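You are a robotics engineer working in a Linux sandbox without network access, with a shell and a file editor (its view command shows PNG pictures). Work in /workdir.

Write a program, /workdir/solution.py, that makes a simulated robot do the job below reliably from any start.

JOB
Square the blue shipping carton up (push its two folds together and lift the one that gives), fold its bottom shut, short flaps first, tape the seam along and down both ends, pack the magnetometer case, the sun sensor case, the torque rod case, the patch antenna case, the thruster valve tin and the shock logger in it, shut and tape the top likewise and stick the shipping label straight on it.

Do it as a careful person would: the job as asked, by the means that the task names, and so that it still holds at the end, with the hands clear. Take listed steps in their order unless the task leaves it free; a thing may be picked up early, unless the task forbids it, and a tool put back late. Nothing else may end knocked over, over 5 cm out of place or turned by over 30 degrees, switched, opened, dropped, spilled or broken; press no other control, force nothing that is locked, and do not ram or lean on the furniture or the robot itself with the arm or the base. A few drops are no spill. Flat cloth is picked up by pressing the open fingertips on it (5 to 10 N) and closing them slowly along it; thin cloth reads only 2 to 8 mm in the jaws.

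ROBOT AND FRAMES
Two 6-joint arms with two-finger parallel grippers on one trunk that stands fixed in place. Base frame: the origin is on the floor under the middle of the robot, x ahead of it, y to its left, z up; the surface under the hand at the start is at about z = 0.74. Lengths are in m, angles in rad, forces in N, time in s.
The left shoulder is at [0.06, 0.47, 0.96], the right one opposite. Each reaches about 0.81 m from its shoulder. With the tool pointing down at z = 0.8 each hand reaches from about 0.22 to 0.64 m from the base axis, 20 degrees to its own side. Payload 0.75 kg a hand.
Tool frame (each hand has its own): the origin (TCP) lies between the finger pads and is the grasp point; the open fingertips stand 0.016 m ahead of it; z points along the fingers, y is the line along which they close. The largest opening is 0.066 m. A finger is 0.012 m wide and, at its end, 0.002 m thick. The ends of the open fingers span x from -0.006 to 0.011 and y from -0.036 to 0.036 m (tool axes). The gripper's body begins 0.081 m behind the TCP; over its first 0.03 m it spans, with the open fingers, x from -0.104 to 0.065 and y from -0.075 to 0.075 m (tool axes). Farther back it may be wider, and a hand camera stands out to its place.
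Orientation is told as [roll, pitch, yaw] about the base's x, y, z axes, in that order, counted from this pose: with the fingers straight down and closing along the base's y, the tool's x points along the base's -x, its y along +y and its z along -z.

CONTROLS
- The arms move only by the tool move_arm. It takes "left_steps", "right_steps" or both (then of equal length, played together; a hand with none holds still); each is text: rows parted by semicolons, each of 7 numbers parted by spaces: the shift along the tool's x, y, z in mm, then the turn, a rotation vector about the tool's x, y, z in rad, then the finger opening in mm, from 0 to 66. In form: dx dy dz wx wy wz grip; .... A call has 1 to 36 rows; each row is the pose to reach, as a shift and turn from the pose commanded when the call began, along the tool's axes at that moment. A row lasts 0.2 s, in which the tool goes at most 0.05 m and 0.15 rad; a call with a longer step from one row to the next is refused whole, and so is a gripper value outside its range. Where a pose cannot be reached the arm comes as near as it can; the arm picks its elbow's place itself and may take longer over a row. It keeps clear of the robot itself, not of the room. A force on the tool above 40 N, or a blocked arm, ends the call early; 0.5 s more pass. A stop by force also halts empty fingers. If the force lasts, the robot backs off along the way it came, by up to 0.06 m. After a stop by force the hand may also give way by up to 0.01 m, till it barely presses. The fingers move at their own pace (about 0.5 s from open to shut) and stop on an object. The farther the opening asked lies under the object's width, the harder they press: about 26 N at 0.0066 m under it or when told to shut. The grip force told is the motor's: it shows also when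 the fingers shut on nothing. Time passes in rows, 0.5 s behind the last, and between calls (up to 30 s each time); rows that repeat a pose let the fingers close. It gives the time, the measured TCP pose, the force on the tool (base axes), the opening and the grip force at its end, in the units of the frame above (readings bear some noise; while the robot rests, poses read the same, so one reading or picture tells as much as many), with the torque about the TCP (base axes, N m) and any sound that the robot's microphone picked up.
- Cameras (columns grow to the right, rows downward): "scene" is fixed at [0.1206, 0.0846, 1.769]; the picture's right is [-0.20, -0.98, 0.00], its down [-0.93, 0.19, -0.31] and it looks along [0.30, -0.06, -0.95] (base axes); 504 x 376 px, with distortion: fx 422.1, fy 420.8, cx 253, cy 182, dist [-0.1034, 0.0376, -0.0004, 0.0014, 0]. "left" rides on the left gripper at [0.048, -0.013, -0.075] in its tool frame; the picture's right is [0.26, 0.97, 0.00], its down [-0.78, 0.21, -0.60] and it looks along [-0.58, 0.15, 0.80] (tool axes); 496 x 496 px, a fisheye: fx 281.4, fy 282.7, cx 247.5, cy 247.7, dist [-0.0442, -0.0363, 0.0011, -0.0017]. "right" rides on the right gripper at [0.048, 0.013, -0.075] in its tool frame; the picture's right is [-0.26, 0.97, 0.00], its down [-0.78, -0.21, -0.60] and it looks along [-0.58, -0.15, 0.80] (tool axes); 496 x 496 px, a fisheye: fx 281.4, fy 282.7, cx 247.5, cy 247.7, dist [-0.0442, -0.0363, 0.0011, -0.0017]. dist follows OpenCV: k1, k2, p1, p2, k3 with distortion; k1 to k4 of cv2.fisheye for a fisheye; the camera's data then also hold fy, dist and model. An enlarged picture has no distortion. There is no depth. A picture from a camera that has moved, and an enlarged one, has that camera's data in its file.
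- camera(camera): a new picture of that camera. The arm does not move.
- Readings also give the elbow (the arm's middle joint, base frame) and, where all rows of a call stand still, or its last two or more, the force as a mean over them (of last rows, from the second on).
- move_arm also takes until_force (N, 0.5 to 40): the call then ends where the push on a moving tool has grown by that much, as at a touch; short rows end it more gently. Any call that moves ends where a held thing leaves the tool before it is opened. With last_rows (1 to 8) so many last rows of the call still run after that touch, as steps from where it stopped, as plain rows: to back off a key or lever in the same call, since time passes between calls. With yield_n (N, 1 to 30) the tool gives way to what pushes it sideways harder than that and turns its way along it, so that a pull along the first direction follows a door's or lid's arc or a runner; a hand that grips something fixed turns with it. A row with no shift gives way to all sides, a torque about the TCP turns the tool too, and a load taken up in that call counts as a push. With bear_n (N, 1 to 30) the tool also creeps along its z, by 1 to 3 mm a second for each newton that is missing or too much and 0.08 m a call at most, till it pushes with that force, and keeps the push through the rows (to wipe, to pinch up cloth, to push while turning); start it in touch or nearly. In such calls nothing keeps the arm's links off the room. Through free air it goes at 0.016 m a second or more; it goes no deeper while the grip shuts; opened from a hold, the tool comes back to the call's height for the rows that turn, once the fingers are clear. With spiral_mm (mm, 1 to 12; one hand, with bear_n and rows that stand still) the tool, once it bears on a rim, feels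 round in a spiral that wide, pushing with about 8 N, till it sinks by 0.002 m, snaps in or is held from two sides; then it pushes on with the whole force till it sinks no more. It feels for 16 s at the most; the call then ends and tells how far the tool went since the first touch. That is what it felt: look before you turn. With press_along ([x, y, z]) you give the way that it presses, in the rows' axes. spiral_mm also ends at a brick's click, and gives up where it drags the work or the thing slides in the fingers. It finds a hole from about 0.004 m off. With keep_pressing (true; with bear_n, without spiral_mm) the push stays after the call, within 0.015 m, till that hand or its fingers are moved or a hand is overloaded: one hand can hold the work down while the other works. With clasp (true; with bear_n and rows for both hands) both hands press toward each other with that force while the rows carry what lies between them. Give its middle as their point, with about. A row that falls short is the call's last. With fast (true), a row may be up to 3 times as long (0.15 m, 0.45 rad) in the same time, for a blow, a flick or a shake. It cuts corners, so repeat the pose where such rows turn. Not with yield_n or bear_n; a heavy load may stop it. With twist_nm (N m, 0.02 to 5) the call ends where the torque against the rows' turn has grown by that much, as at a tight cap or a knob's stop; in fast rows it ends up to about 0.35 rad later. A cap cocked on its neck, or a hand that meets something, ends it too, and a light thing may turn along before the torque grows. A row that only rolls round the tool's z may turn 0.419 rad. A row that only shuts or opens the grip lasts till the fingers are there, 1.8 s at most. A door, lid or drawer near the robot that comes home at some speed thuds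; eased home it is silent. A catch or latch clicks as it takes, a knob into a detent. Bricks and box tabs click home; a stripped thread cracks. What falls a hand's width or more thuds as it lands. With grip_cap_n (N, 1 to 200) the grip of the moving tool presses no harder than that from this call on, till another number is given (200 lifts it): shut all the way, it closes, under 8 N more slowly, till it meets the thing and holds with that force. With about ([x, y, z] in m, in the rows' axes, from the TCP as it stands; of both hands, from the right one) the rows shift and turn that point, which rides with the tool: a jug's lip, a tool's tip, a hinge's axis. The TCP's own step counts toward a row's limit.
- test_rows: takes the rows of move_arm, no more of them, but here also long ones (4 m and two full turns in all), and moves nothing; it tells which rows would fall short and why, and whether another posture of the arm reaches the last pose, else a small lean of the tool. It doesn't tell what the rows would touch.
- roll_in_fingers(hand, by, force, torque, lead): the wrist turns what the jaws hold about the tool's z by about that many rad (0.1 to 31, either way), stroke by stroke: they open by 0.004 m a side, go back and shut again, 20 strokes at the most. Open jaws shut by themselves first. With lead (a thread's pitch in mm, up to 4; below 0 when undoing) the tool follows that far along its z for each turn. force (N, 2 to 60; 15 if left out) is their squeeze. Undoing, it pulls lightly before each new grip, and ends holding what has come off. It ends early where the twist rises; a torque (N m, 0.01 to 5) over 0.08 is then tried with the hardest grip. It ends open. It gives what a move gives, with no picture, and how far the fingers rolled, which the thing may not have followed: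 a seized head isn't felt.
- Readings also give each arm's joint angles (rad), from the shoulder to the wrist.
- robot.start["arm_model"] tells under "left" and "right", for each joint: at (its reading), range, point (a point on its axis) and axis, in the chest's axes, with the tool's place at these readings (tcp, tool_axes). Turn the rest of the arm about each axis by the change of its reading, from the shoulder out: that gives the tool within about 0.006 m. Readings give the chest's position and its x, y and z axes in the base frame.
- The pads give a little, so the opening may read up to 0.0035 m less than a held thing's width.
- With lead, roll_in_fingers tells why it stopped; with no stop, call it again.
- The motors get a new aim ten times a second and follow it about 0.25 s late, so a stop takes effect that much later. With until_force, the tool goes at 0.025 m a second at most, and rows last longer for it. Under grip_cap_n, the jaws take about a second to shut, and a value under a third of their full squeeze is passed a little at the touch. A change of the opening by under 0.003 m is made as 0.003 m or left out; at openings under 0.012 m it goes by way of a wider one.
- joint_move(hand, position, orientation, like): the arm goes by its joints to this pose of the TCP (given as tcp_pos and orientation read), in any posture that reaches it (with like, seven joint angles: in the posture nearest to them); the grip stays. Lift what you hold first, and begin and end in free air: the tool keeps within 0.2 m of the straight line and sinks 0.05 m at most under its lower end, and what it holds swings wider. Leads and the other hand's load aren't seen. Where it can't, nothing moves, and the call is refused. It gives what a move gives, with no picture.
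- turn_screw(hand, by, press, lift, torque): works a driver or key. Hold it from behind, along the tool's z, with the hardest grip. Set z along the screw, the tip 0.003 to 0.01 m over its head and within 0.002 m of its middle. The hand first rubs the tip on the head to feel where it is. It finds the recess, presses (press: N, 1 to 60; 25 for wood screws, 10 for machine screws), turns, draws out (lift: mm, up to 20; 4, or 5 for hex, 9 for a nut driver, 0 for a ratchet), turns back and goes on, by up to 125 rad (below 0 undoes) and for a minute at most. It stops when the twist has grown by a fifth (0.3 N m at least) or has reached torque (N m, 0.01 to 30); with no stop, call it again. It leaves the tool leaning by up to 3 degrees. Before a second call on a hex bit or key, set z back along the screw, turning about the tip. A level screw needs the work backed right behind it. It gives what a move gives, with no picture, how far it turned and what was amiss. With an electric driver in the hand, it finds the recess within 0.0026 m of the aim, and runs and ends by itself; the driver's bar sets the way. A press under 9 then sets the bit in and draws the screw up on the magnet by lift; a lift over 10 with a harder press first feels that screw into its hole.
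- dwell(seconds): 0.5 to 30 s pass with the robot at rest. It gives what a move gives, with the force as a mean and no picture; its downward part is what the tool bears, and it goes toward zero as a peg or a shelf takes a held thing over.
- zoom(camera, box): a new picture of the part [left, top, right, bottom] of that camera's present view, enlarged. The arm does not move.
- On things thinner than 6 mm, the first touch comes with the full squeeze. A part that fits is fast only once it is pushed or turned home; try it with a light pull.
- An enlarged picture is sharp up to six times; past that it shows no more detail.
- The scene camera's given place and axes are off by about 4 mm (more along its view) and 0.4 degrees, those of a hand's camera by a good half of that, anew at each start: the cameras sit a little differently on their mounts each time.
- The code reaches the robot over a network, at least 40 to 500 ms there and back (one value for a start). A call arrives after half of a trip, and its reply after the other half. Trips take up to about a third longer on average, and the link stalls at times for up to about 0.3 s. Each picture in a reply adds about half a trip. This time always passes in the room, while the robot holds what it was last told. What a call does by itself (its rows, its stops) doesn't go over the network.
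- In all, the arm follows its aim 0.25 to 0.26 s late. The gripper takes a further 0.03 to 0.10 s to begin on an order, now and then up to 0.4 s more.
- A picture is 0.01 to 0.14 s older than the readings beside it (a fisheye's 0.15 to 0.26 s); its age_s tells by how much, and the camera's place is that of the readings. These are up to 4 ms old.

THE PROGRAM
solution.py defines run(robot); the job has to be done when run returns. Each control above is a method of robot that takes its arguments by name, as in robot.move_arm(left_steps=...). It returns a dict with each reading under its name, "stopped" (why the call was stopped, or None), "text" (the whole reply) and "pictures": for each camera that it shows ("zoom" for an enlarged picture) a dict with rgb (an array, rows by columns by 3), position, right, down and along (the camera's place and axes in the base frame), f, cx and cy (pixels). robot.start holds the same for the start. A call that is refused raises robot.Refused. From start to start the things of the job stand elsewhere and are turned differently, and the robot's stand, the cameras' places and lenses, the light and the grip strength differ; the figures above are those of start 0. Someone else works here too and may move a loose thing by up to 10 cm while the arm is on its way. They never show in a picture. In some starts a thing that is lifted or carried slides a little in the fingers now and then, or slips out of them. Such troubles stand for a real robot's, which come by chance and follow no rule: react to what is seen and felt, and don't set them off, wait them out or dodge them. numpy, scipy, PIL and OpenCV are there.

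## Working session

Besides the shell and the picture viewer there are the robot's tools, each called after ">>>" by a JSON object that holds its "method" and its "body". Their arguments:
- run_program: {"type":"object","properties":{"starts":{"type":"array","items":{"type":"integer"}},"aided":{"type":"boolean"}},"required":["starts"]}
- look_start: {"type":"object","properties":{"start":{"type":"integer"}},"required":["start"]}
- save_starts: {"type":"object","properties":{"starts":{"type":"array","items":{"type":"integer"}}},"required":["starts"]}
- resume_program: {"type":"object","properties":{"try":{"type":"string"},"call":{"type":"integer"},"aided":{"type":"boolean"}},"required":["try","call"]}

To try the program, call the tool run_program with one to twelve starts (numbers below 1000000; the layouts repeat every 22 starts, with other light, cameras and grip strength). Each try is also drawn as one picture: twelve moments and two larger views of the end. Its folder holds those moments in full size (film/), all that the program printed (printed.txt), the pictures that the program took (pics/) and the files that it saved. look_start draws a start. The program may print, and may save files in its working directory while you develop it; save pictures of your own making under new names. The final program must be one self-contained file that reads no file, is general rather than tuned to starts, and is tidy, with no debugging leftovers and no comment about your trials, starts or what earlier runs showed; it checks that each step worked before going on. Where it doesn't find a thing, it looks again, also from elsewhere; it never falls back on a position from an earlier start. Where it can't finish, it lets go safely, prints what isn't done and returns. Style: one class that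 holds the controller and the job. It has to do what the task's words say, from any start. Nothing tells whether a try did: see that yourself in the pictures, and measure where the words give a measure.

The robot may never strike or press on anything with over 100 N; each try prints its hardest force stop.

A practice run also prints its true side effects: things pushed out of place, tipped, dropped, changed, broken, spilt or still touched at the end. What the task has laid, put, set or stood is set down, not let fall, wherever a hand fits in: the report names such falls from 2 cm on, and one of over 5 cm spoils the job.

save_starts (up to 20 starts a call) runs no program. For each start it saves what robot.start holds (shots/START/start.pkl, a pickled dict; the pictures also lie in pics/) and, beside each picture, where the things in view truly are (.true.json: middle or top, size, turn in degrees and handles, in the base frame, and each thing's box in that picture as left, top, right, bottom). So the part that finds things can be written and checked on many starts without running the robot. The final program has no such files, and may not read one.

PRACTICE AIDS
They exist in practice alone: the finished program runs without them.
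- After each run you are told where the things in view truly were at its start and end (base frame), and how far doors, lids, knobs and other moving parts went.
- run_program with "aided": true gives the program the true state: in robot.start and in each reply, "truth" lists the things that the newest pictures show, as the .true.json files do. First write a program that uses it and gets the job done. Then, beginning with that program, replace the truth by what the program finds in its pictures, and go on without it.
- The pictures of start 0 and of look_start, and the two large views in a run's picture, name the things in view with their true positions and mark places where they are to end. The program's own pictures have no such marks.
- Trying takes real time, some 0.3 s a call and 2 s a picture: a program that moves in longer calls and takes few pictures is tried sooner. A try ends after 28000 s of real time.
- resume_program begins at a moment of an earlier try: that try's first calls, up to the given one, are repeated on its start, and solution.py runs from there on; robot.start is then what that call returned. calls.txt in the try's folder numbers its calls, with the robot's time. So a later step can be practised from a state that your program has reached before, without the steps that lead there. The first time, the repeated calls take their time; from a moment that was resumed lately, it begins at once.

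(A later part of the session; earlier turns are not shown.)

```bash
cd /workdir/src; cat 65_tape.py
```

```text
    # ------------------------------------------------------------ taping

    def see_held(self, name, hand, camera, spread):
        """Measure how a thing sits in a hand, from which it may be off by a spread in the hand's axes."""
        T, before = self.at(hand), (self.state.copy(), self.doubt.copy())
        self.expect(name, T @ inverse(self.holds[name]))
        R, lever = T[:3, :3], self.where(name)[:3, 3] - backed(T, TIP)[:3, 3]
        effect = np.block([[R, np.cross(R.T, lever).T], [np.zeros((3, 3)), R]]) * spread
        self.doubt[PART[name], PART[name]] = effect @ effect.T
        self.held[hand] = []
        seen = self.see(name, camera, 0.012) or self.see(name, camera, 0.04)
        self.hold(hand, name, inverse(self.where(name)) @ self.at(hand))
        self.state, self.doubt = before
        return seen

    def slant(self):
        """By how many degrees the gun dips in a hand that points straight down."""
        return math.degrees(math.atan2(self.holds[GUN][0, 2], -self.holds[GUN][2, 2]))

    def on_nose(self, G, degrees):
        """The hand's pose with the gun in it tipped onto its nose, which draws back so as to take up no more room."""
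        G = G @ pose((-0.057 * math.sin(rad(degrees)), 0, 0))
        return turned(G, G[:3, 1] * rad(degrees), apply(G, NOSE)) @ self.holds[GUN]

    def tipping(self, G):
        """The hand's poses while the gun, loose between the pads, turns from lying flat to how it is held."""
        def poses(first):
            last = min(self.slant(), STEEP)
            return [backed(self.on_nose(G, degrees), TIP) for degrees in np.linspace(first, last, 7)]

        return [backed(pose(pads[:3, 3], hand[:3, :3]), -TIP) for pads, hand in zip(poses(0), poses(self.slant()))]

    def raising(self, G):
        """The hand's poses from there on until the gun hangs over its place: steeply, or it would slip round."""
        poses = [self.on_nose(G, degrees) for degrees in np.minimum(self.slant() + np.linspace(0, 16, 4), STEEP)]
        return poses + [shifted(poses[-1], UP * 0.03 - G[:3, 0] * 0.01)]

    def gun_spot(self, G):
        """The gun's pose, turned a little if the wrist's stop is in the way there, and joint angles over its handle."""
        def path(G):
            T = self.tipping(G)[0]
            return {RIGHT: [backed(T, 0.09), T, self.raising(G)[-1]]}

        choices = [turned(G, UP * rad(turn), (G @ GUN_GRASP)[:3, 3]) for turn in (0, 4, -4, 8, -8, 12, -12, 16, -16)]
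        G, q = self.easiest("reach the tape gun", choices, path, GUN, "table", opening=0.04, most=0.4, laden=False)
        return G, q[RIGHT]

    def swing(self, goal):
        """Take the hand to a pose, turning the hanging gun round in free air near the right shoulder."""
        start = self.aim(RIGHT)
        first, last = [azimuth(T[:3, 1]) + SQUARE for T in (start, goal)]

        def path(choice):
            place, pitch, way = choice
            hands = [upright(place, yaw) @ pitched(pitch) @ pose(R=GUN_HOLD[:3, :3])
                     for yaw in first + np.linspace(0, way * (way * (last - first) % (2 * math.pi)), 7)]
            near, far = [shifted(blend(end, T, 0.3), UP * 0.5 * (place[2] - end[2, 3]))
                         for end, T in ((start, hands[0]), (goal, hands[-1]))]
            return [near, *hands, far, goal]

        places = (0.38, -0.47, 1.01), (0.33, -0.5, 1.01), (0.4, -0.56, 1.01), (0.36, -0.45, 1.1)
        gap, best = self.room(RIGHT), (0, None)
        for choice in itertools.product(places, (72, 62), (1, -1)):
            ease = rehearse(RIGHT, [start, *path(choice)], gap, self.posture(RIGHT), best[0])[0]
            best = (ease * 1.05, choice) if ease > best[0] else best
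        if best[0]:
            self.move({RIGHT: path(best[1])}, 0.1)
        else:
            self.travel(RIGHT, goal, near=self.posture(RIGHT), speed=0.1)

    def nudge_gun(self):
        """Press on the fallen gun's top, to tip it over if it stands on its roll, else to draw it toward its place."""
        G = self.where(GUN)
        if abs(G[2, 2]) < 0.5:
            way = -unit(G[:3, 2] * (1, 1, 0))
            top, by, force = apply(G, ROLL) + UP * 0.053 + way * 0.012, way * 0.06 - UP * 0.012, 4
        else:
            way = unit((self.gun_place - G)[:3, 3] * (1, 1, 0))
            top, by, force = apply(G, ROLL / 2) + UP * HEIGHTS[GUN], way * 0.12, 7

        def path(choice):
            turn, tilt, sign = choice
            out = rot(UP * rad(turn)) @ unit((top - SHOULDER[RIGHT]) * (1, 1, 0))
            stations = UP * 0.06, UP * 0.012, 0, by, by * 0.8 + UP * 0.07
            return {RIGHT: [pointing(top + station, out, tilt, x=out * sign) for station in stations]}

        choices = [(turn, tilt, sign) for tilt in (0, 20, 40, -20) for turn in (0, 40, -40) for sign in (-1, 1)]
        choice, q = self.easiest("nudge the tape gun", choices, path, GUN, opening=0, most=0.6)
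        self.travel(RIGHT, q[RIGHT], 0)
        _, above, first, last, away = path(choice)[RIGHT]
        self.move({RIGHT: [above, *[self.pressing(RIGHT, H, -UP * force) for H in (first, last)], away]}, 0.03)
        self.expect(GUN, shifted(G, way * 0.08))
        self.fallen.add(GUN)
        self.park(RIGHT)
        self.check_place(GUN)

    def grasp_handle(self, T, hold):
        """Shut the right hand on the gun's handle at a pose; hold is how the gun is going to sit in it."""
        self.move({RIGHT: T}, 0.06)
        self.set_grip({RIGHT: 0})
        if abs(self.gap(RIGHT) - 0.022) > 0.004:
            raise Failed("the tape gun's handle isn't between the fingers")
        self.hold(RIGHT, GUN, hold)

    def bear_gun(self):
        """Make up for the gun's weight from now on."""
        self.load[RIGHT] = 0.3, apply(inverse(self.holds[GUN]), (0.02, -0.005, -0.005))

    def fetch_gun(self):
        """Lay the gun in its place, right side up: hung by the end of its handle, it can be laid to either side."""
        def path(choice):
            G, (sign, tilt, roll) = self.where(GUN), choice
            end, nose = apply(G, HANDLE_END), unit(G[:3, 0] * (1, 1, 0))
            out = (end - SHOULDER[RIGHT]) * (1, 1, 0)
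            top = end + UP * 0.27 + unit(out) * (np.clip(np.linalg.norm(out), 0.27, 0.42) - np.linalg.norm(out))
            low, half, high = [backed(pointing(p, nose, tilt * share, y=G[:3, 1] * sign) @ rolled(roll * share), -TIP)
                               for p, share in ((end, 1), (end + UP * 0.13 + nose * 0.04, 0.5), (top, 0))]
            return {RIGHT: [backed(low, 0.09), low, half, high]}

        def plan():
            if abs(self.where(GUN)[2, 2]) < 0.5:
                raise Failed("the tape gun doesn't lie flat")
            choices = [(sign, tilt, roll) for roll in (0, 15, -15) for sign in (1, -1)
                       for tilt in (0, 20, -15, 40, -30)]
            chosen[:] = self.easiest("take the tape gun up", choices, path, GUN, "table", opening=0.044, most=0.5)
            return {RIGHT: (chosen[1][RIGHT], 0.044)}

        chosen = []
        for _ in range(2):
            try:
                plan()
            except Failed:
                self.nudge_gun()
        self.approach(GUN, plan)
        _, low, *up = path(chosen[0])[RIGHT]
        self.grasp_handle(low, backed(pointing(HANDLE_END, vec(1, 0, 0), DANGLING, y=(0, chosen[0][0], 0)), -TIP))
        self.move({RIGHT: up}, 0.05)
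        self.bear_gun()
        self.put_gun_back()

    def take_gun(self):
        """Take the gun by its handle and tip it onto its nose, so that it hangs from the hand at a slant."""
        self.check_place(GUN)
        if self.gun_place is not None and self.has_moved(GUN, self.gun_place, 0.12) or self.where(GUN)[2, 2] < 0.5:
            self.fetch_gun()
        self.holds[GUN] = GUN_HOLD
        self.approach(GUN, lambda: {RIGHT: (self.gun_spot(self.where(GUN))[1], 0.04)})
        self.gun_place = self.where(GUN) if self.gun_place is None else self.gun_place
        G = self.gun_spot(self.where(GUN))[0]
        self.grasp_handle(self.tipping(G)[0], GUN_HOLD)
        self.set_grip({RIGHT: 0}, grip_cap_n=10)
        self.move({RIGHT: self.tipping(G)}, 0.05, rest=2)
        self.set_grip({RIGHT: 0}, grip_cap_n=200)
        self.move({RIGHT: self.raising(G)[:-1]}, 0.05)
        self.bear_gun()
        self.move({RIGHT: self.raising(G)[-1]}, 0.05)
        self.see_gun()
        self.swing(self.stroke(self.where(CARTON))[0])

    def see_gun(self):
        """Measure how the gun sits in the hand, in which it may have slid or turned."""
        return self.see_held(GUN, RIGHT, RIGHT, vec(0.005, 0.001, 0.005, 0.03, 0.1, 0.03))

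    def lift_gun(self):
        """Take the gun from wherever it is at the carton to where the stroke begins."""
        T = self.where(CARTON)
        along, across, height = apply(inverse(T) @ self.at(RIGHT) @ inverse(self.holds[GUN]), ROLLER)
        if abs(across) < 0.05:
            self.roll((along, max(height - TOP, 0.04), along * 200), (-0.165, 0.045, -10), speed=0.06)

    def return_gun(self):
        """See to it that the gun lies where it was first taken from, also after a fall."""
        def astray():
            return GUN in self.fallen or np.greater(apart(self.gun_place, self.where(GUN)), (0.04, rad(25))).any()

        if self.holding[RIGHT]:
            self.put_gun_back()
        if astray():
            self.check_place(GUN)
            self.fetch_gun()
        if astray():
            raise Failed("the tape gun isn't in its place")

    def put_gun_back(self):
        """Set the held gun on its nose at its place, let it turn in the fingers till it lies flat, and let go."""
        G = self.gun_spot(self.gun_place)[0]
        self.swing(self.raising(G)[-1])
        self.see_gun()
        self.move({RIGHT: self.raising(G)[-2::-1]}, 0.04)
        if self.slant() < STEEP:
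            self.set_grip({RIGHT: 0}, grip_cap_n=10)
        self.load[RIGHT] = NO_LOAD
        self.move({RIGHT: self.tipping(G)[::-1]}, 0.05, rest=2)
        self.let_go(RIGHT, 0.04)
        self.move({RIGHT: backed(self.aim(RIGHT), 0.09)})
        self.expect(GUN, G)
        self.holds[GUN] = GUN_HOLD
        self.park(RIGHT)
        self.check_place(GUN)

    def rolling(self, T, *points):
        """The hand's poses for the gun's roller to be at points (along the seam, over the top, lean of the gun)."""
        guns = [facing((along, 0, TOP + height), (0, 1, 0), x=(-math.sin(rad(lean)), 0, -math.cos(rad(lean))))
                for along, height, lean in points]
        return [T @ gun @ pose(-ROLLER) @ self.holds[GUN] for gun in guns]

    def stroke(self, T):
        """The outline of the whole taping stroke, for planning."""
        return self.rolling(T, (-0.165, 0.03, -15), (-0.152, -0.045, -48), (-0.135, 0.012, -48), (-0.11, 0.03, -5),
                            (0, 0.012, 5), (0.126, 0.012, 28), (0.155, 0, 68), (0.135, -0.04, 68), (0.16, 0.07, 40))

    def seam_search(self, T):
        """The choices, their paths and the opening with which the left hand may hold the carton beside its seam."""
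        return ([(along, turn) for turn in (10, 30, 50) for along in (0, 0.04)],
                lambda choice: {LEFT: [shifted(self.straddle(T), UP * 0.04), self.beside_seam(T, choice)]}, 0.04)

    def ease_of_taping(self, T, most=0.9):
        """How easy it is to fold the long flaps, which turns the carton a little, to take the gun and to tape."""
        at_gun = placed(inverse(self.where(GUN) @ GUN_GRASP) @ T, self.hull())
        most = min(most, clearance(np.vstack([finger_balls(0.04), PALM]), at_gun) / 0.035,
                   max(0.2, rehearse(RIGHT, self.stroke(T @ upright((0, 0, 0), rad(5))))[0]))
        return self.ease_of(([0], lambda _: {RIGHT: self.stroke(T)}, 0.02), self.long_flap_search(LEFT, T),
                            self.seam_search(T), self.long_flap_search(RIGHT, T), most=most)

    def roll(self, *points, speed=0.025):
        """Lead the gun's roller through points. Tells whether tape was heard to come off the roll."""
        def reachable(along, height, lean):
            leans = lean * np.linspace(1, 0.6, 11)
            poses = self.rolling(self.where(CARTON), *[(along, height, less) for less in leans])
            return next((T for T in poses if spare_reach(RIGHT, T) > 0.012), poses[-1])

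        self.heard.clear()
        if not self.move({RIGHT: [reachable(*point) for point in points]}, speed, rest=1):
            raise Failed("the tape gun was stopped")
        return "rip" in self.heard

    def press_roller(self, point, inward):
        """Step the roller from a point in the air into the card, until it trails its aim or pries the fingers open.

        Gives the point that is then aimed at.
        """
        def trails(aim):
            self.roll(aim)
            G = inverse(self.where(CARTON)) @ self.at(RIGHT) @ inverse(self.holds[GUN])
            return vec((aim[:2] - (apply(G, ROLLER) - UP * TOP)[::2]) @ inward[:2], self.gap(RIGHT))

        self.roll(point, speed=0.04)
        self.see_gun()
        free = trails(point + inward * 0.006)
        for depth in np.arange(0.02, 0.052, 0.003):
            if (trails(point + inward * depth) - free > (0.009, 0.0004)).any():
                return point + inward * depth
        raise Failed("the tape gun doesn't meet the carton")

    def tape_stretch(self, point, inward, firmer, onward):
        """Set the roller on and roll it onward, again and harder if no tape is heard. Gives the aim at the end."""
        for aim in self.press_roller(point, inward) + np.outer(firmer + vec(0, 0.003, 0.006, 0.009), inward):
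            if self.roll(aim, aim + onward, speed=0.02):
                return aim + onward
        raise Failed("the tape doesn't stick")

    def tape_wall(self, side, first, last, leans):
        """Tape an end wall from one height to another. The squarer the gun stands, the less it pries the fingers."""
        def path(lean):
            return {RIGHT: self.rolling(self.where(CARTON), (side * 0.155, first, lean), (side * 0.135, -0.058, lean))}

        try:
            lean = self.easiest("", leans, path, CARTON, least=0.39, most=0.4)[0]
        except Failed:
            lean = leans[-1]
        return self.tape_stretch(vec(side * 0.155, first, lean), vec(-side, 0, 0), 0.004, vec(0, last - first, 0))

    def hold_beside_seam(self):
        """Take the left hand off the seam, and hold the carton down with it beside that."""
        T = self.where(CARTON)
        choice, q = self.easiest("hold the carton", *self.seam_search(T)[:2], CARTON, opening=0.04)
        H = self.beside_seam(T, choice)
        if self.at(LEFT)[2, 3] > H[2, 3] + 0.04:
            self.travel(LEFT, q[LEFT])
        self.move({LEFT: [shifted(self.straddle(T), UP * 0.04), (shifted(H, UP * 0.04), 0.04)]}, 0.1)
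        self.move({LEFT: self.pressing(LEFT, H, -UP * 11)}, 0.04)

    def roll_off_top(self, height):
        """Roll along the rest of the seam and round its left end."""
        self.roll((0.06, height, 12), (0.126, height + 0.002, 28), (0.138, height + 0.016, 35), (0.157, 0.028, 50))

    def bare_seam(self):
        """Of twelve points along the seam, those at which the scene camera shows no tape."""
        seam = apply(self.where(CARTON), [(u, 0, TOP) for u in np.linspace(-0.11, 0.11, 12)])
        return seam[self.looks_like(TAPE, seam) < 0.5]

    def tear_off(self):
        """Draw the gun away, which parts the tape, and clear the top. Tells whether all of the seam is seen taped.

        The left hand looks at what the right arm hides from the scene camera.
        """
        self.roll((0.16, 0.07, 40), speed=0.06)
        self.move({LEFT: shifted(self.at(LEFT), UP * 0.06 - self.where(CARTON)[:3, 1] * 0.04)})
        self.park(LEFT)
        self.roll((0.05, 0.05, 20), (-0.165, 0.045, -10), speed=0.08)
        self.see_carton([90] * 4, (48, 90, 48, 90))
        unseen = self.bare_seam()
        if len(unseen) and self.look_from_above(LEFT, unseen.mean(0), 0.16, (0.5, 0)):
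            unseen = unseen[self.looks_like(TAPE, unseen, LEFT) < 0.5]
            self.park(LEFT)
        return not len(unseen)

    def lay_tape(self):
        """Roll the tape up the right end wall, along the seam and down the left end wall."""
        landing, down = vec(-0.108, 0.034, -5), vec(0, -1, 0)
        along = self.tape_wall(-1, -0.042, 0.002, (-60, -56, -52, -48))[0]
        self.roll((along, 0.004, -45), (along, 0.03, -35), (-0.108, 0.034, -12))
        height = self.tape_stretch(landing, down, 0.006, vec(0.078, 0, 5))[1]
        self.hold_beside_seam()
        self.roll_off_top(height)
        along, height, _ = self.tape_wall(1, -0.005, -0.048, (82, 78, 74, 70, 66))
        self.roll((along, height, 60), (0.155, height, 50))
        for firmer in (0.007, 0.01, None):
            if self.tear_off():
                return
            if firmer:
                self.hold_beside_seam()
                aim = self.press_roller(landing, down) + down * firmer
                self.roll(aim)
                self.roll_off_top(aim[1])
        raise Failed("the tape has a gap")
```

```bash
sleep 200; cat /tmp/dry_a.txt; cat /workdir/src/y.py; cat /workdir/src/dev.py | head -80
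```

```text
0: == 18 see that the label is straight NOTE 0.35,0.00,90  NOTE 0.35,-0.16,135  NOTE 0.35,0.00,90  NOTE 0.35,-0.13,140   dry end 0 1242.3
1: == 18 see that the label is straight NOTE 0.35,0.00,90  NOTE 0.35,-0.16,135  NOTE 0.35,0.04,90  NOTE 0.35,-0.13,140   dry end 1 1277.4
2: == 18 see that the label is straight NOTE 0.35,0.00,90  NOTE 0.32,-0.10,145  NOTE 0.35,0.00,90  NOTE 0.32,-0.10,145   dry end 2 1204.6
3: == 18 see that the label is straight NOTE 0.39,0.00,90  NOTE 0.39,-0.13,135  NOTE 0.39,0.04,105  NOTE 0.39,-0.16,135   dry end 3 1263.5
4: == 18 see that the label is straight NOTE 0.35,0.00,90  NOTE 0.32,-0.13,140  NOTE 0.38,0.04,90  NOTE 0.35,-0.13,140   dry end 4 1247.0
5: == 18 see that the label is straight NOTE 0.35,0.00,90  NOTE 0.35,-0.16,135  NOTE 0.35,0.04,90  NOTE 0.35,-0.13,140   dry end 5 1204.6
6: == 18 see that the label is straight NOTE 0.35,0.00,90  NOTE 0.35,-0.16,135  NOTE 0.35,-0.04,90  NOTE 0.35,-0.13,140   dry end 6 1256.8
7: == 18 see that the label is straight NOTE 0.35,0.00,90  NOTE 0.32,-0.13,140  NOTE 0.42,0.04,90  NOTE 0.35,-0.13,140   dry end 7 1286.7
def run(robot, first=0, load=None, last=99):
    def go(s):
        for i, (words, *step) in list(enumerate(s.steps()))[first:last + 1]:
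            print('==', i, words); ok = s.attempt(*step); s.told(); s.checkpoint('s%d' % i)
            if not ok:
                print('NOT DONE', words); builtins.print('NOT DONE', words)
                if step[0] != s.return_gun: break
            if i in (4, 6, 7, 15): T = s.where(CARTON); print('NOTE %.2f,%.2f,%d' % (*T[:2, 3], round(math.degrees(azimuth(T[:3, 0])))), '')
            if i == 13: s.park(*HANDS)
            if i in (6, 13, 15, 18): s.shot('p%02d' % i, SCENE, s.where(CARTON)[:3, 3] + UP * 0.04, 0.17)
        s.attempt(s.clear_hands)
    stages(robot, go, load=load)


import pickle, time
from PIL import Image
np.set_printoptions(precision=3, suppress=True, linewidth=200)
import builtins, os
def print(*a, **k):
    if os.getcwd() == '/tmp/dry': return builtins.print(*a, **k)
    with open('log.txt', 'a') as f: builtins.print(*a, **k, file=f)
NAMES = {'blue shipping carton': CARTON, 'red tape gun': GUN}
class Dev(Packer):
    def __init__(s, robot, resumed=False):
        s.n = 0; s.truth = {}; s.views = []; s.note(robot.start)
        if resumed: s.robot = robot; s.reading = robot.start
        else: super().__init__(robot)
    def note(s, r):
        for t in r.get('truth', []) or []: s.truth[NAMES.get(t['name'], t['name'].replace('blue shipping carton ', ''))] = t
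    def call(s, control, **k):
        s.n += 1; r = super().call(control, **k); s.note(r)
        if 'heard' in r.get('text', ''): print('      <%d %s>' % (s.n, r.get('heard')))
        if 'out of reach' in r.get('text', ''): print('SHORT', s.n, [l for l in r['text'].split('\n') if 'out of reach' in l])
        if r.get('stopped'): s.show('STOP ' + str(r['stopped'])[:100])
        return r
    def show(s, tag=''):
        o = f"[{s.n}] t={s.reading['time']:.0f} {tag}"
        for h in HANDS:
            o += f" | {h[0]} {s.at(h)[:3,3]} e{np.round(s.lag(h)*1000).astype(int)} F{np.round(s.reading[h+'_force']).astype(int)} g{s.gap(h)*1000:.1f}" + (f"/{s.reading[h+'_grip_force']:.0f}" if s.reading[h+'_grip_force'] > 2 else '')
        print(o)
    def save(s, name):
        pickle.dump({k: v for k, v in s.__dict__.items() if k not in ('robot', 'reading', 'views')}, open(name + '.pkl', 'wb')); print('checkpoint', name, 'call', s.n)
    def checkpoint(s, name): s.last = np.r_[s.reading['time'], s.reading['left_tcp_pos'], s.reading['right_tcp_pos']]; s.save(name)
    def restore(s, path):
        f = Packer.__new__(Packer); f.hold_still = lambda h: None
        try: Packer.__init__(f, s.robot)
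        except Exception: pass
        del f.hold_still; s.__dict__.update(f.__dict__); s.__dict__.update(pickle.load(open(path, "rb")))
    def view(s, camera, points=None, margin=0.03):
        v = super().view(camera, points, margin); v['n'] = s.n; s.views.append(v); return v
    def drawn(s, name, view, state):
        v = dict(view, pose=s.true_camera(view, state)[0]); im = v['rgb'].copy(); im[v['hidden'] > 0] += np.uint8([25, 0, 0]) * (im[v['hidden'] > 0] < 200)
        b = s.boxes(name, state, True); e, sh, _ = rim(v, b)
        for u in project(v, rim_points(b, e, sh)): cv2.circle(im, tuple(np.round(u * 8).astype(int).tolist()), 8, (0, 255, 0), -1, shift=3)
        return im
    def fit(s, name, view, reach, *a):
        r = super().fit(name, view, reach, *a); T = s.where(name, r[1])
        if getattr(s, 'quiet', 0): return r
        Image.fromarray(s.drawn(name, view, r[1])).save(f"f{view['n']:04d}_{name.split()[0]}.png")
        print(f"  [{view['n']}] fit {name.split()[0]} {view['camera']} {r[0]:.2f} {T[:3,3]} {math.degrees(azimuth(T[:3,0])):.1f}", np.round(np.degrees(r[1][PART[FOLDS]])) if name == CARTON else '', np.round(np.degrees(r[1][PART['zero', view['camera']]] + r[1][PART['play', view['camera']]]), 1) if view['camera'] in HANDS else '')
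        return r
    def shot(s, name, cam=SCENE, p=None, r=0.22):
        v = s.view(cam, p, r)
        if name: Image.fromarray(v['rgb']).save(name + '.png')
        return v
    def told(s, tag=''):
        c = s.truth.get(CARTON); g = s.truth.get(GUN)
        print(tag, 'truth', c and (c['centre'], c['yaw'], c['tilt']), ' '.join(''.join(w[0] for w in k.split()) + f"={v['now']:.0f}" for k, v in s.truth.items() if 'now' in v), *(('gun', g['centre'], g['yaw'], g['tilt']) if g and getattr(s, 'gunlog', 0) else ()))
    def rep(s, name=None, p=(0.38, -0.02, 0.9), r=0.22): s.show(); s.shot(name, SCENE, p, r); s.told(name or '')
    def move(s, paths, speed=0.15, rest=0, **o):
        r = super().move(paths, speed, rest, **o); s.show('mv'); return r
    def easiest(s, what, *a, **k):
        r = super().easiest(what, *a, **k); print('  easiest', what, r[0], {h: np.round(q, 1) for h, q in r[1].items()}); return r
import traceback, re, glob, json
def stages(robot, *steps, load=None):
    s = Dev(robot, bool(load))
    if load:
        st = re.search(r'start(\d+)', os.environ.get('DRY', '') or os.getcwd()); st = st and st.group(1)
        for f in sorted(glob.glob(f'/workdir/runs/*/{load}.pkl'))[::-1]:
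            d = pickle.load(open(f, 'rb'))
            if os.environ.get('DRY') and f'start{st}/' in f or not os.environ.get('DRY') and np.allclose(d['last'][1:], np.r_[robot.start['left_tcp_pos'], robot.start['right_tcp_pos']], atol=0.002) and abs(d['last'][0] - robot.start['time']) < 31: s.restore(f); print('from', f); break
        else: raise SystemExit('no checkpoint')
        if os.environ.get('DRY'): s.call('dwell', seconds=0.5)
    try:
        for i, step in enumerate(steps):
            print('==', getattr(step, '__name__', step)); s.whys = 0 if i == len(steps) - 1 - int(os.environ.get('BACK', 0)) or not os.environ.get('DRY') else 99
            if isinstance(step, str) and step[0] == '>': s.last = np.r_[s.reading['time'], s.reading['left_tcp_pos'], s.reading['right_tcp_pos']]; s.save(step[1:])
            elif isinstance(step, str): getattr(s, step)(); s.told()
            else: step(s); s.told()
    except Exception: print(traceback.format_exc()[-900:])
    s.show('end'); return s
def why(s, hand, poses, *but, opening=None):
```

>>> {"method": "run_program", "body": {"starts": [189,190,191,192,193,194,195,196,197,198,199,200]}}

```text
start 189: the program ran to its end; ended at 1597 s after 631 calls; force stops 0; side effects: none; picture: runs/154_start189/film.png
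truly, at the start (base frame, m): magnetometer case middle [0.44, 0.094, 0.754], turned -1.0 degrees; blue shipping carton inside top [0.375, -0.145, 0.828], turned -90.0 degrees; sun sensor case middle [0.282, 0.02, 0.753], turned 94.0 degrees; torque rod case middle [0.677, -0.176, 0.754], turned 80.0 degrees; patch antenna case middle [0.598, -0.082, 0.751], turned 155.0 degrees; thruster valve tin middle [0.552, 0.23, 0.756], turned 157.0 degrees; shock logger middle [0.469, 0.225, 0.75], turned 51.0 degrees; shipping label middle [0.685, -0.55, 0.815], turned -90.0 degrees; blue shipping carton back wall middle [0.42, -0.315, 0.752], turned to 178.0 degrees (shut 90.0, open 0.0); blue shipping carton back top flap middle [0.514, -0.315, 0.752], turned to 0.0 degrees (shut 90.0, open 0.0); blue shipping carton back bottom flap middle [0.326, -0.315, 0.752], turned to 0.0 degrees (shut 90.0, open 0.0); red tape gun middle [0.438, -0.568, 0.769], turned 5.0 degrees; blue shipping carton front top flap middle [0.514, -0.145, 0.742], turned to 0.0 degrees (shut 90.0, open 0.0); blue shipping carton left bottom flap middle [0.33, -0.11, 0.749], turned to 0.0 degrees (shut 90.0, open 0.0); blue shipping carton front bottom flap middle [0.326, -0.145, 0.742], turned to 0.0 degrees (shut 90.0, open 0.0); blue shipping carton left wall middle [0.42, -0.11, 0.749], turned to 2.0 degrees (shut 90.0, open 0.0)
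truly, at the end (base frame, m): blue shipping carton middle [0.402, -0.057, 0.792], turned -37.0 degrees; magnetometer case middle [0.428, -0.141, 0.761], turned -41.0 degrees; blue shipping carton inside top [0.349, -0.127, 0.748], turned -37.0 degrees; sun sensor case middle [0.366, -0.087, 0.758], turned -38.0 degrees; patch antenna case middle [0.305, -0.043, 0.758], turned -128.0 degrees; thruster valve tin middle [0.319, -0.149, 0.759], turned 13.0 degrees; shock logger middle [0.267, -0.096, 0.757], turned -40.0 degrees; shipping label middle [0.324, -0.155, 0.845], turned 53.0 degrees; red tape gun middle [0.43, -0.568, 0.769], turned 6.0 degrees
truly, parts that move: blue shipping carton back wall turns from 90 (shut) to 0 (open) degrees: 178 at the start, 45 to 178 on the way, 89.3 at the end; blue shipping carton back top flap turns from 90 (shut) to 0 (open) degrees: 0 at the start, -2.2 to 90.3 on the way, 90 at the end; blue shipping carton back bottom flap turns from 90 (shut) to 0 (open) degrees: 0 at the start, -0.4 to 90.3 on the way, 90 at the end; blue shipping carton front top flap turns from 90 (shut) to 0 (open) degrees: 0 at the start, -1 to 90.3 on the way, 90.2 at the end; blue shipping carton left bottom flap turns from 90 (shut) to 0 (open) degrees: 0 at the start, 0 to 149.2 on the way, 89.8 at the end; blue shipping carton front bottom flap turns from 90 (shut) to 0 (open) degrees: 0 at the start, -0.8 to 90.3 on the way, 90 at the end; blue shipping carton left wall turns from 90 (shut) to 0 (open) degrees: 2 at the start, 2 to 92.1 on the way, 90.7 at the end; blue shipping carton left top flap turns from 90 (shut) to 0 (open) degrees: 0 at the start, 0 to 143.6 on the way, 89.9 at the end

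start 190: the program ran to its end; ended at 1478 s after 577 calls; force stops 0; side effects: none; picture: runs/154_start190/film.png
truly, at the start (base frame, m): blue shipping carton middle [0.348, 0.043, 0.742], turned -75.0 degrees; magnetometer case middle [0.558, 0.056, 0.754], turned -70.0 degrees; blue shipping carton inside top [0.305, 0.032, 0.828], turned -75.0 degrees; sun sensor case middle [0.383, 0.255, 0.753], turned -149.0 degrees; torque rod case middle [0.477, 0.344, 0.754], turned 107.0 degrees; patch antenna case middle [0.612, 0.172, 0.751], turned -87.0 degrees; thruster valve tin middle [0.632, 0.355, 0.756], turned 150.0 degrees; shock logger middle [0.367, 0.363, 0.75], turned -15.0 degrees; shipping label middle [0.734, -0.352, 0.815], turned -64.0 degrees; blue shipping carton back wall middle [0.391, -0.121, 0.752], turned to 178.0 degrees (shut 90.0, open 0.0); blue shipping carton back bottom flap middle [0.301, -0.145, 0.752], turned to 0.0 degrees (shut 90.0, open 0.0); blue shipping carton left wall middle [0.339, 0.077, 0.749], turned to 2.0 degrees (shut 90.0, open 0.0); blue shipping carton front bottom flap middle [0.257, 0.019, 0.742], turned to 0.0 degrees (shut 90.0, open 0.0); blue shipping carton back top flap middle [0.482, -0.097, 0.752], turned to 0.0 degrees (shut 90.0, open 0.0); blue shipping carton left bottom flap middle [0.252, 0.054, 0.749], turned to 0.0 degrees (shut 90.0, open 0.0); blue shipping carton front top flap middle [0.438, 0.067, 0.742], turned to 0.0 degrees (shut 90.0, open 0.0)
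truly, at the end (base frame, m): blue shipping carton middle [0.376, -0.004, 0.792], turned -35.0 degrees; blue shipping carton inside top [0.326, -0.075, 0.748], turned -35.0 degrees; sun sensor case middle [0.343, -0.038, 0.758], turned 144.0 degrees; torque rod case middle [0.356, -0.139, 0.761], turned 149.0 degrees; patch antenna case middle [0.282, 0.003, 0.758], turned 59.0 degrees; thruster valve tin middle [0.291, -0.094, 0.761], turned 15.0 degrees; shock logger middle [0.235, -0.05, 0.757], turned -40.0 degrees; shipping label middle [0.303, -0.105, 0.845], turned 56.0 degrees
truly, parts that move: blue shipping carton back wall turns from 90 (shut) to 0 (open) degrees: 178 at the start, 45 to 178 on the way, 89.4 at the end; blue shipping carton back bottom flap turns from 90 (shut) to 0 (open) degrees: 0 at the start, 0 to 90.3 on the way, 90 at the end; blue shipping carton left wall turns from 90 (shut) to 0 (open) degrees: 2 at the start, 2 to 95.7 on the way, 90.6 at the end; blue shipping carton front bottom flap turns from 90 (shut) to 0 (open) degrees: 0 at the start, 0 to 90.3 on the way, 90 at the end; blue shipping carton back top flap turns from 90 (shut) to 0 (open) degrees: 0 at the start, -1 to 90.3 on the way, 90 at the end; blue shipping carton left bottom flap turns from 90 (shut) to 0 (open) degrees: 0 at the start, 0 to 150.2 on the way, 89.8 at the end; blue shipping carton front top flap turns from 90 (shut) to 0 (open) degrees: 0 at the start, 0 to 90.3 on the way, 90.2 at the end; blue shipping carton left top flap turns from 90 (shut) to 0 (open) degrees: 0 at the start, 0 to 143.6 on the way, 89.9 at the end

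start 191: the program ran to its end; ended at 1662 s after 626 calls; force stops 0; side effects: none; picture: runs/154_start191/film.png
truly, at the start (base frame, m): blue shipping carton middle [0.405, 0.02, 0.742], turned -92.0 degrees; magnetometer case middle [0.405, 0.212, 0.754], turned -92.0 degrees; blue shipping carton inside top [0.36, 0.021, 0.828], turned -92.0 degrees; sun sensor case middle [0.32, 0.284, 0.753], turned -23.0 degrees; torque rod case middle [0.588, 0.131, 0.754], turned -102.0 degrees; patch antenna case middle [0.434, 0.302, 0.751], turned -161.0 degrees; thruster valve tin middle [0.581, 0.307, 0.756], turned -88.0 degrees; shock logger middle [0.387, 0.394, 0.75], turned 103.0 degrees; shipping label middle [0.674, -0.364, 0.815], turned -60.0 degrees; blue shipping carton front bottom flap middle [0.311, 0.022, 0.742], turned to 0.0 degrees (shut 90.0, open 0.0); blue shipping carton back bottom flap middle [0.306, -0.147, 0.752], turned to 0.0 degrees (shut 90.0, open 0.0); blue shipping carton left bottom flap middle [0.316, 0.057, 0.749], turned to 0.0 degrees (shut 90.0, open 0.0); blue shipping carton back wall middle [0.4, -0.15, 0.752], turned to 178.0 degrees (shut 90.0, open 0.0); blue shipping carton left wall middle [0.406, 0.055, 0.749], turned to 2.0 degrees (shut 90.0, open 0.0); blue shipping carton left top flap middle [0.496, 0.052, 0.749], turned to 0.0 degrees (shut 90.0, open 0.0); blue shipping carton front top flap middle [0.499, 0.017, 0.742], turned to 0.0 degrees (shut 90.0, open 0.0)
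truly, at the end (base frame, m): blue shipping carton middle [0.402, -0.056, 0.792], turned -34.0 degrees; magnetometer case middle [0.432, -0.138, 0.761], turned -38.0 degrees; sun sensor case middle [0.365, -0.088, 0.759], turned -35.0 degrees; torque rod case middle [0.38, -0.191, 0.761], turned -33.0 degrees; patch antenna case middle [0.303, -0.046, 0.758], turned -119.0 degrees; thruster valve tin middle [0.316, -0.151, 0.761], turned -41.0 degrees; shock logger middle [0.266, -0.109, 0.757], turned -39.0 degrees; shipping label middle [0.33, -0.159, 0.845], turned 56.0 degrees
truly, parts that move: blue shipping carton front bottom flap turns from 90 (shut) to 0 (open) degrees: 0 at the start, 0 to 90.3 on the way, 90 at the end; blue shipping carton back bottom flap turns from 90 (shut) to 0 (open) degrees: 0 at the start, 0 to 90.3 on the way, 90 at the end; blue shipping carton left bottom flap turns from 90 (shut) to 0 (open) degrees: 0 at the start, 0 to 149.1 on the way, 89.8 at the end; blue shipping carton back wall turns from 90 (shut) to 0 (open) degrees: 178 at the start, 45 to 178 on the way, 89.4 at the end; blue shipping carton left wall turns from 90 (shut) to 0 (open) degrees: 2 at the start, 2 to 92.1 on the way, 90.6 at the end; blue shipping carton left top flap turns from 90 (shut) to 0 (open) degrees: 0 at the start, 0 to 143.6 on the way, 89.9 at the end; blue shipping carton front top flap turns from 90 (shut) to 0 (open) degrees: 0 at the start, 0 to 90.3 on the way, 90.2 at the end; blue shipping carton back top flap turns from 90 (shut) to 0 (open) degrees: 0 at the start, -0.3 to 90.3 on the way, 90 at the end

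start 192: the program ran to its end; ended at 1673 s after 664 calls; force stops 0; side effects: none; picture: runs/154_start192/film.png
truly, at the start (base frame, m): blue shipping carton middle [0.419, -0.099, 0.742], turned -82.0 degrees; magnetometer case middle [0.435, 0.313, 0.754], turned -99.0 degrees; blue shipping carton inside top [0.375, -0.105, 0.828], turned -82.0 degrees; sun sensor case middle [0.38, 0.136, 0.753], turned -87.0 degrees; torque rod case middle [0.483, 0.124, 0.754], turned 68.0 degrees; patch antenna case middle [0.617, -0.072, 0.751], turned 44.0 degrees; thruster valve tin middle [0.297, 0.206, 0.756], turned -136.0 degrees; shock logger middle [0.641, 0.111, 0.75], turned 110.0 degrees; shipping label middle [0.647, -0.507, 0.815], turned -89.0 degrees; blue shipping carton left bottom flap middle [0.325, -0.076, 0.749], turned to 0.0 degrees (shut 90.0, open 0.0); blue shipping carton left wall middle [0.414, -0.064, 0.749], turned to 2.0 degrees (shut 90.0, open 0.0); blue shipping carton front bottom flap middle [0.326, -0.111, 0.742], turned to 0.0 degrees (shut 90.0, open 0.0); blue shipping carton left top flap middle [0.503, -0.052, 0.749], turned to 0.0 degrees (shut 90.0, open 0.0); blue shipping carton front top flap middle [0.512, -0.087, 0.742], turned to 0.0 degrees (shut 90.0, open 0.0); blue shipping carton back bottom flap middle [0.348, -0.28, 0.752], turned to 0.0 degrees (shut 90.0, open 0.0); blue shipping carton back wall middle [0.441, -0.267, 0.752], turned to 178.0 degrees (shut 90.0, open 0.0)
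truly, at the end (base frame, m): blue shipping carton middle [0.403, -0.064, 0.792], turned -38.0 degrees; magnetometer case middle [0.433, -0.149, 0.761], turned -44.0 degrees; blue shipping carton inside top [0.35, -0.132, 0.748], turned -38.0 degrees; sun sensor case middle [0.369, -0.094, 0.758], turned 142.0 degrees; torque rod case middle [0.382, -0.197, 0.761], turned 148.0 degrees; patch antenna case middle [0.308, -0.05, 0.758], turned 145.0 degrees; thruster valve tin middle [0.318, -0.156, 0.759], turned 57.0 degrees; shock logger middle [0.266, -0.107, 0.757], turned -33.0 degrees; shipping label middle [0.326, -0.16, 0.845], turned 52.0 degrees; red tape gun middle [0.418, -0.592, 0.769], turned 8.0 degrees
truly, parts that move: blue shipping carton left bottom flap turns from 90 (shut) to 0 (open) degrees: 0 at the start, 0 to 149.8 on the way, 89.7 at the end; blue shipping carton left wall turns from 90 (shut) to 0 (open) degrees: 2 at the start, 2 to 92.1 on the way, 90.8 at the end; blue shipping carton front bottom flap turns from 90 (shut) to 0 (open) degrees: 0 at the start, 0 to 90.3 on the way, 90 at the end; blue shipping carton left top flap turns from 90 (shut) to 0 (open) degrees: 0 at the start, 0 to 143.6 on the way, 89.9 at the end; blue shipping carton front top flap turns from 90 (shut) to 0 (open) degrees: 0 at the start, 0 to 90.3 on the way, 90.2 at the end; blue shipping carton back bottom flap turns from 90 (shut) to 0 (open) degrees: 0 at the start, 0 to 90.3 on the way, 90 at the end; blue shipping carton back wall turns from 90 (shut) to 0 (open) degrees: 178 at the start, 45 to 178 on the way, 89.2 at the end; blue shipping carton back top flap turns from 90 (shut) to 0 (open) degrees: 0 at the start, -1.6 to 90.3 on the way,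 90 at the end

start 193: the program ran to its end; ended at 1463 s after 611 calls; force stops 0; side effects: none; picture: runs/154_start193/film.png
truly, at the start (base frame, m): blue shipping carton middle [0.501, -0.066, 0.742], turned -78.0 degrees; magnetometer case middle [0.482, 0.399, 0.754], turned 148.0 degrees; blue shipping carton inside top [0.457, -0.075, 0.828], turned -78.0 degrees; sun sensor case middle [0.303, 0.098, 0.753], turned -88.0 degrees; torque rod case middle [0.502, 0.192, 0.754], turned 58.0 degrees; patch antenna case middle [0.373, 0.236, 0.751], turned 124.0 degrees; thruster valve tin middle [0.568, 0.302, 0.756], turned -62.0 degrees; shock logger middle [0.382, 0.395, 0.75], turned -60.0 degrees; shipping label middle [0.682, -0.435, 0.815], turned -72.0 degrees; blue shipping carton left bottom flap middle [0.406, -0.051, 0.749], turned to 0.0 degrees (shut 90.0, open 0.0); blue shipping carton left wall middle [0.494, -0.032, 0.749], turned to 2.0 degrees (shut 90.0, open 0.0); blue shipping carton front bottom flap middle [0.409, -0.086, 0.742], turned to 0.0 degrees (shut 90.0, open 0.0); blue shipping carton left top flap middle [0.582, -0.013, 0.749], turned to 0.0 degrees (shut 90.0, open 0.0); blue shipping carton back bottom flap middle [0.444, -0.252, 0.752], turned to 0.0 degrees (shut 90.0, open 0.0); blue shipping carton front top flap middle [0.593, -0.047, 0.742], turned to 0.0 degrees (shut 90.0, open 0.0); blue shipping carton back wall middle [0.536, -0.232, 0.752], turned to 178.0 degrees (shut 90.0, open 0.0)
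truly, at the end (base frame, m): blue shipping carton middle [0.401, -0.06, 0.792], turned -37.0 degrees; magnetometer case middle [0.426, -0.142, 0.761], turned 142.0 degrees; blue shipping carton inside top [0.349, -0.129, 0.748], turned -37.0 degrees; sun sensor case middle [0.363, -0.089, 0.759], turned 143.0 degrees; torque rod case middle [0.38, -0.196, 0.761], turned 150.0 degrees; patch antenna case middle [0.303, -0.043, 0.758], turned 57.0 degrees; thruster valve tin middle [0.313, -0.148, 0.761], turned 165.0 degrees; shock logger middle [0.265, -0.105, 0.757], turned 140.0 degrees; shipping label middle [0.317, -0.162, 0.845], turned 53.0 degrees
truly, parts that move: blue shipping carton left bottom flap turns from 90 (shut) to 0 (open) degrees: 0 at the start, 0 to 150.1 on the way, 89.7 at the end; blue shipping carton left wall turns from 90 (shut) to 0 (open) degrees: 2 at the start, 2 to 92.1 on the way, 90.7 at the end; blue shipping carton front bottom flap turns from 90 (shut) to 0 (open) degrees: 0 at the start, 0 to 90.3 on the way, 90 at the end; blue shipping carton left top flap turns from 90 (shut) to 0 (open) degrees: 0 at the start, 0 to 143.6 on the way, 89.9 at the end; blue shipping carton back bottom flap turns from 90 (shut) to 0 (open) degrees: 0 at the start, -0.1 to 90.3 on the way, 90 at the end; blue shipping carton front top flap turns from 90 (shut) to 0 (open) degrees: 0 at the start, -0.5 to 90.3 on the way, 90.2 at the end; blue shipping carton back wall turns from 90 (shut) to 0 (open) degrees: 178 at the start, 45 to 178 on the way, 89.3 at the end; blue shipping carton back top flap turns from 90 (shut) to 0 (open) degrees: 0 at the start, -1.5 to 90.3 on the way, 90 at the end

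start 194: the program ran to its end; ended at 1543 s after 637 calls; force stops 0; side effects: none; picture: runs/154_start194/film.png
truly, at the start (base frame, m): blue shipping carton middle [0.393, -0.013, 0.742], turned -91.0 degrees; magnetometer case middle [0.471, 0.161, 0.754], turned -173.0 degrees; blue shipping carton inside top [0.349, -0.012, 0.828], turned -91.0 degrees; sun sensor case middle [0.506, 0.271, 0.753], turned 82.0 degrees; torque rod case middle [0.605, 0.142, 0.754], turned 38.0 degrees; patch antenna case middle [0.33, 0.392, 0.751], turned -32.0 degrees; thruster valve tin middle [0.616, 0.33, 0.756], turned -165.0 degrees; shock logger middle [0.383, 0.208, 0.75], turned -49.0 degrees; shipping label middle [0.769, -0.404, 0.815], turned -67.0 degrees; blue shipping carton back bottom flap middle [0.295, -0.18, 0.752], turned to 0.0 degrees (shut 90.0, open 0.0); blue shipping carton back wall middle [0.389, -0.183, 0.752], turned to 178.0 degrees (shut 90.0, open 0.0); blue shipping carton front bottom flap middle [0.299, -0.011, 0.742], turned to 0.0 degrees (shut 90.0, open 0.0); blue shipping carton left bottom flap middle [0.304, 0.024, 0.749], turned to 0.0 degrees (shut 90.0, open 0.0); blue shipping carton left wall middle [0.394, 0.022, 0.749], turned to 2.0 degrees (shut 90.0, open 0.0); blue shipping carton back top flap middle [0.483, -0.185, 0.752], turned to 0.0 degrees (shut 90.0, open 0.0); blue shipping carton front top flap middle [0.487, -0.015, 0.742], turned to 0.0 degrees (shut 90.0, open 0.0)
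truly, at the end (base frame, m): blue shipping carton middle [0.409, -0.066, 0.792], turned -38.0 degrees; magnetometer case middle [0.439, -0.152, 0.761], turned -40.0 degrees; blue shipping carton inside top [0.356, -0.135, 0.748], turned -38.0 degrees; sun sensor case middle [0.376, -0.099, 0.758], turned -38.0 degrees; torque rod case middle [0.385, -0.196, 0.761], turned -30.0 degrees; patch antenna case middle [0.309, -0.05, 0.758], turned -32.0 degrees; thruster valve tin middle [0.322, -0.155, 0.759], turned 70.0 degrees; shock logger middle [0.272, -0.111, 0.757], turned 144.0 degrees; shipping label middle [0.321, -0.158, 0.845], turned 53.0 degrees
truly, parts that move: blue shipping carton back bottom flap turns from 90 (shut) to 0 (open) degrees: 0 at the start, 0 to 90.3 on the way, 90 at the end; blue shipping carton back wall turns from 90 (shut) to 0 (open) degrees: 178 at the start, 45 to 178 on the way, 89 at the end; blue shipping carton front bottom flap turns from 90 (shut) to 0 (open) degrees: 0 at the start, 0 to 90.3 on the way, 90 at the end; blue shipping carton left bottom flap turns from 90 (shut) to 0 (open) degrees: 0 at the start, 0 to 149.2 on the way, 89.7 at the end; blue shipping carton left wall turns from 90 (shut) to 0 (open) degrees: 2 at the start, 2 to 92.1 on the way, 91 at the end; blue shipping carton back top flap turns from 90 (shut) to 0 (open) degrees: 0 at the start, -0.6 to 90.3 on the way, 90 at the end; blue shipping carton front top flap turns from 90 (shut) to 0 (open) degrees: 0 at the start, 0 to 90.3 on the way, 90.2 at the end; blue shipping carton left top flap turns from 90 (shut) to 0 (open) degrees: 0 at the start, 0 to 143.6 on the way, 90 at the end
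NOT DONE lay the label on

start 195: the program ran to its end; ended at 1501 s after 571 calls; force stops 0; side effects: none; picture: runs/154_start195/film.png
truly, at the start (base frame, m): blue shipping carton middle [0.42, 0.055, 0.742], turned -90.0 degrees; magnetometer case middle [0.599, 0.328, 0.754], turned -18.0 degrees; blue shipping carton inside top [0.375, 0.055, 0.828], turned -90.0 degrees; sun sensor case middle [0.32, 0.26, 0.753], turned -2.0 degrees; torque rod case middle [0.616, 0.216, 0.754], turned -130.0 degrees; patch antenna case middle [0.436, 0.402, 0.751], turned 171.0 degrees; thruster valve tin middle [0.58, 0.42, 0.756], turned 147.0 degrees; shock logger middle [0.416, 0.295, 0.75], turned 76.0 degrees; shipping label middle [0.685, -0.35, 0.815], turned -90.0 degrees; blue shipping carton back bottom flap middle [0.326, -0.115, 0.752], turned to 0.0 degrees (shut 90.0, open 0.0); blue shipping carton back wall middle [0.42, -0.115, 0.752], turned to 178.0 degrees (shut 90.0, open 0.0); blue shipping carton front bottom flap middle [0.326, 0.055, 0.742], turned to 0.0 degrees (shut 90.0, open 0.0); blue shipping carton left bottom flap middle [0.33, 0.09, 0.749], turned to 0.0 degrees (shut 90.0, open 0.0); blue shipping carton left wall middle [0.42, 0.09, 0.749], turned to 2.0 degrees (shut 90.0, open 0.0); blue shipping carton back top flap middle [0.514, -0.115, 0.752], turned to 0.0 degrees (shut 90.0, open 0.0); blue shipping carton front top flap middle [0.514, 0.055, 0.742], turned to 0.0 degrees (shut 90.0, open 0.0)
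truly, at the end (base frame, m): blue shipping carton middle [0.402, -0.066, 0.792], turned -38.0 degrees; magnetometer case middle [0.426, -0.144, 0.761], turned -42.0 degrees; blue shipping carton inside top [0.348, -0.134, 0.748], turned -38.0 degrees; sun sensor case middle [0.365, -0.094, 0.758], turned -39.0 degrees; torque rod case middle [0.378, -0.198, 0.761], turned 148.0 degrees; patch antenna case middle [0.3, -0.049, 0.758], turned 147.0 degrees; thruster valve tin middle [0.314, -0.159, 0.759], turned -160.0 degrees; shock logger middle [0.259, -0.106, 0.757], turned -43.0 degrees; shipping label middle [0.321, -0.162, 0.845], turned 52.0 degrees
truly, parts that move: blue shipping carton back bottom flap turns from 90 (shut) to 0 (open) degrees: 0 at the start, 0 to 90.4 on the way, 90 at the end; blue shipping carton back wall turns from 90 (shut) to 0 (open) degrees: 178 at the start, 45 to 178 on the way, 89.1 at the end; blue shipping carton front bottom flap turns from 90 (shut) to 0 (open) degrees: 0 at the start, 0 to 90.4 on the way, 90 at the end; blue shipping carton left bottom flap turns from 90 (shut) to 0 (open) degrees: 0 at the start, 0 to 151.3 on the way, 89.7 at the end; blue shipping carton left wall turns from 90 (shut) to 0 (open) degrees: 2 at the start, 2 to 92.1 on the way, 90.9 at the end; blue shipping carton back top flap turns from 90 (shut) to 0 (open) degrees: 0 at the start, -1 to 90.3 on the way, 90 at the end; blue shipping carton front top flap turns from 90 (shut) to 0 (open) degrees: 0 at the start, -0.5 to 90.3 on the way, 90.2 at the end; blue shipping carton left top flap turns from 90 (shut) to 0 (open) degrees: 0 at the start, 0 to 143.6 on the way, 89.9 at the end

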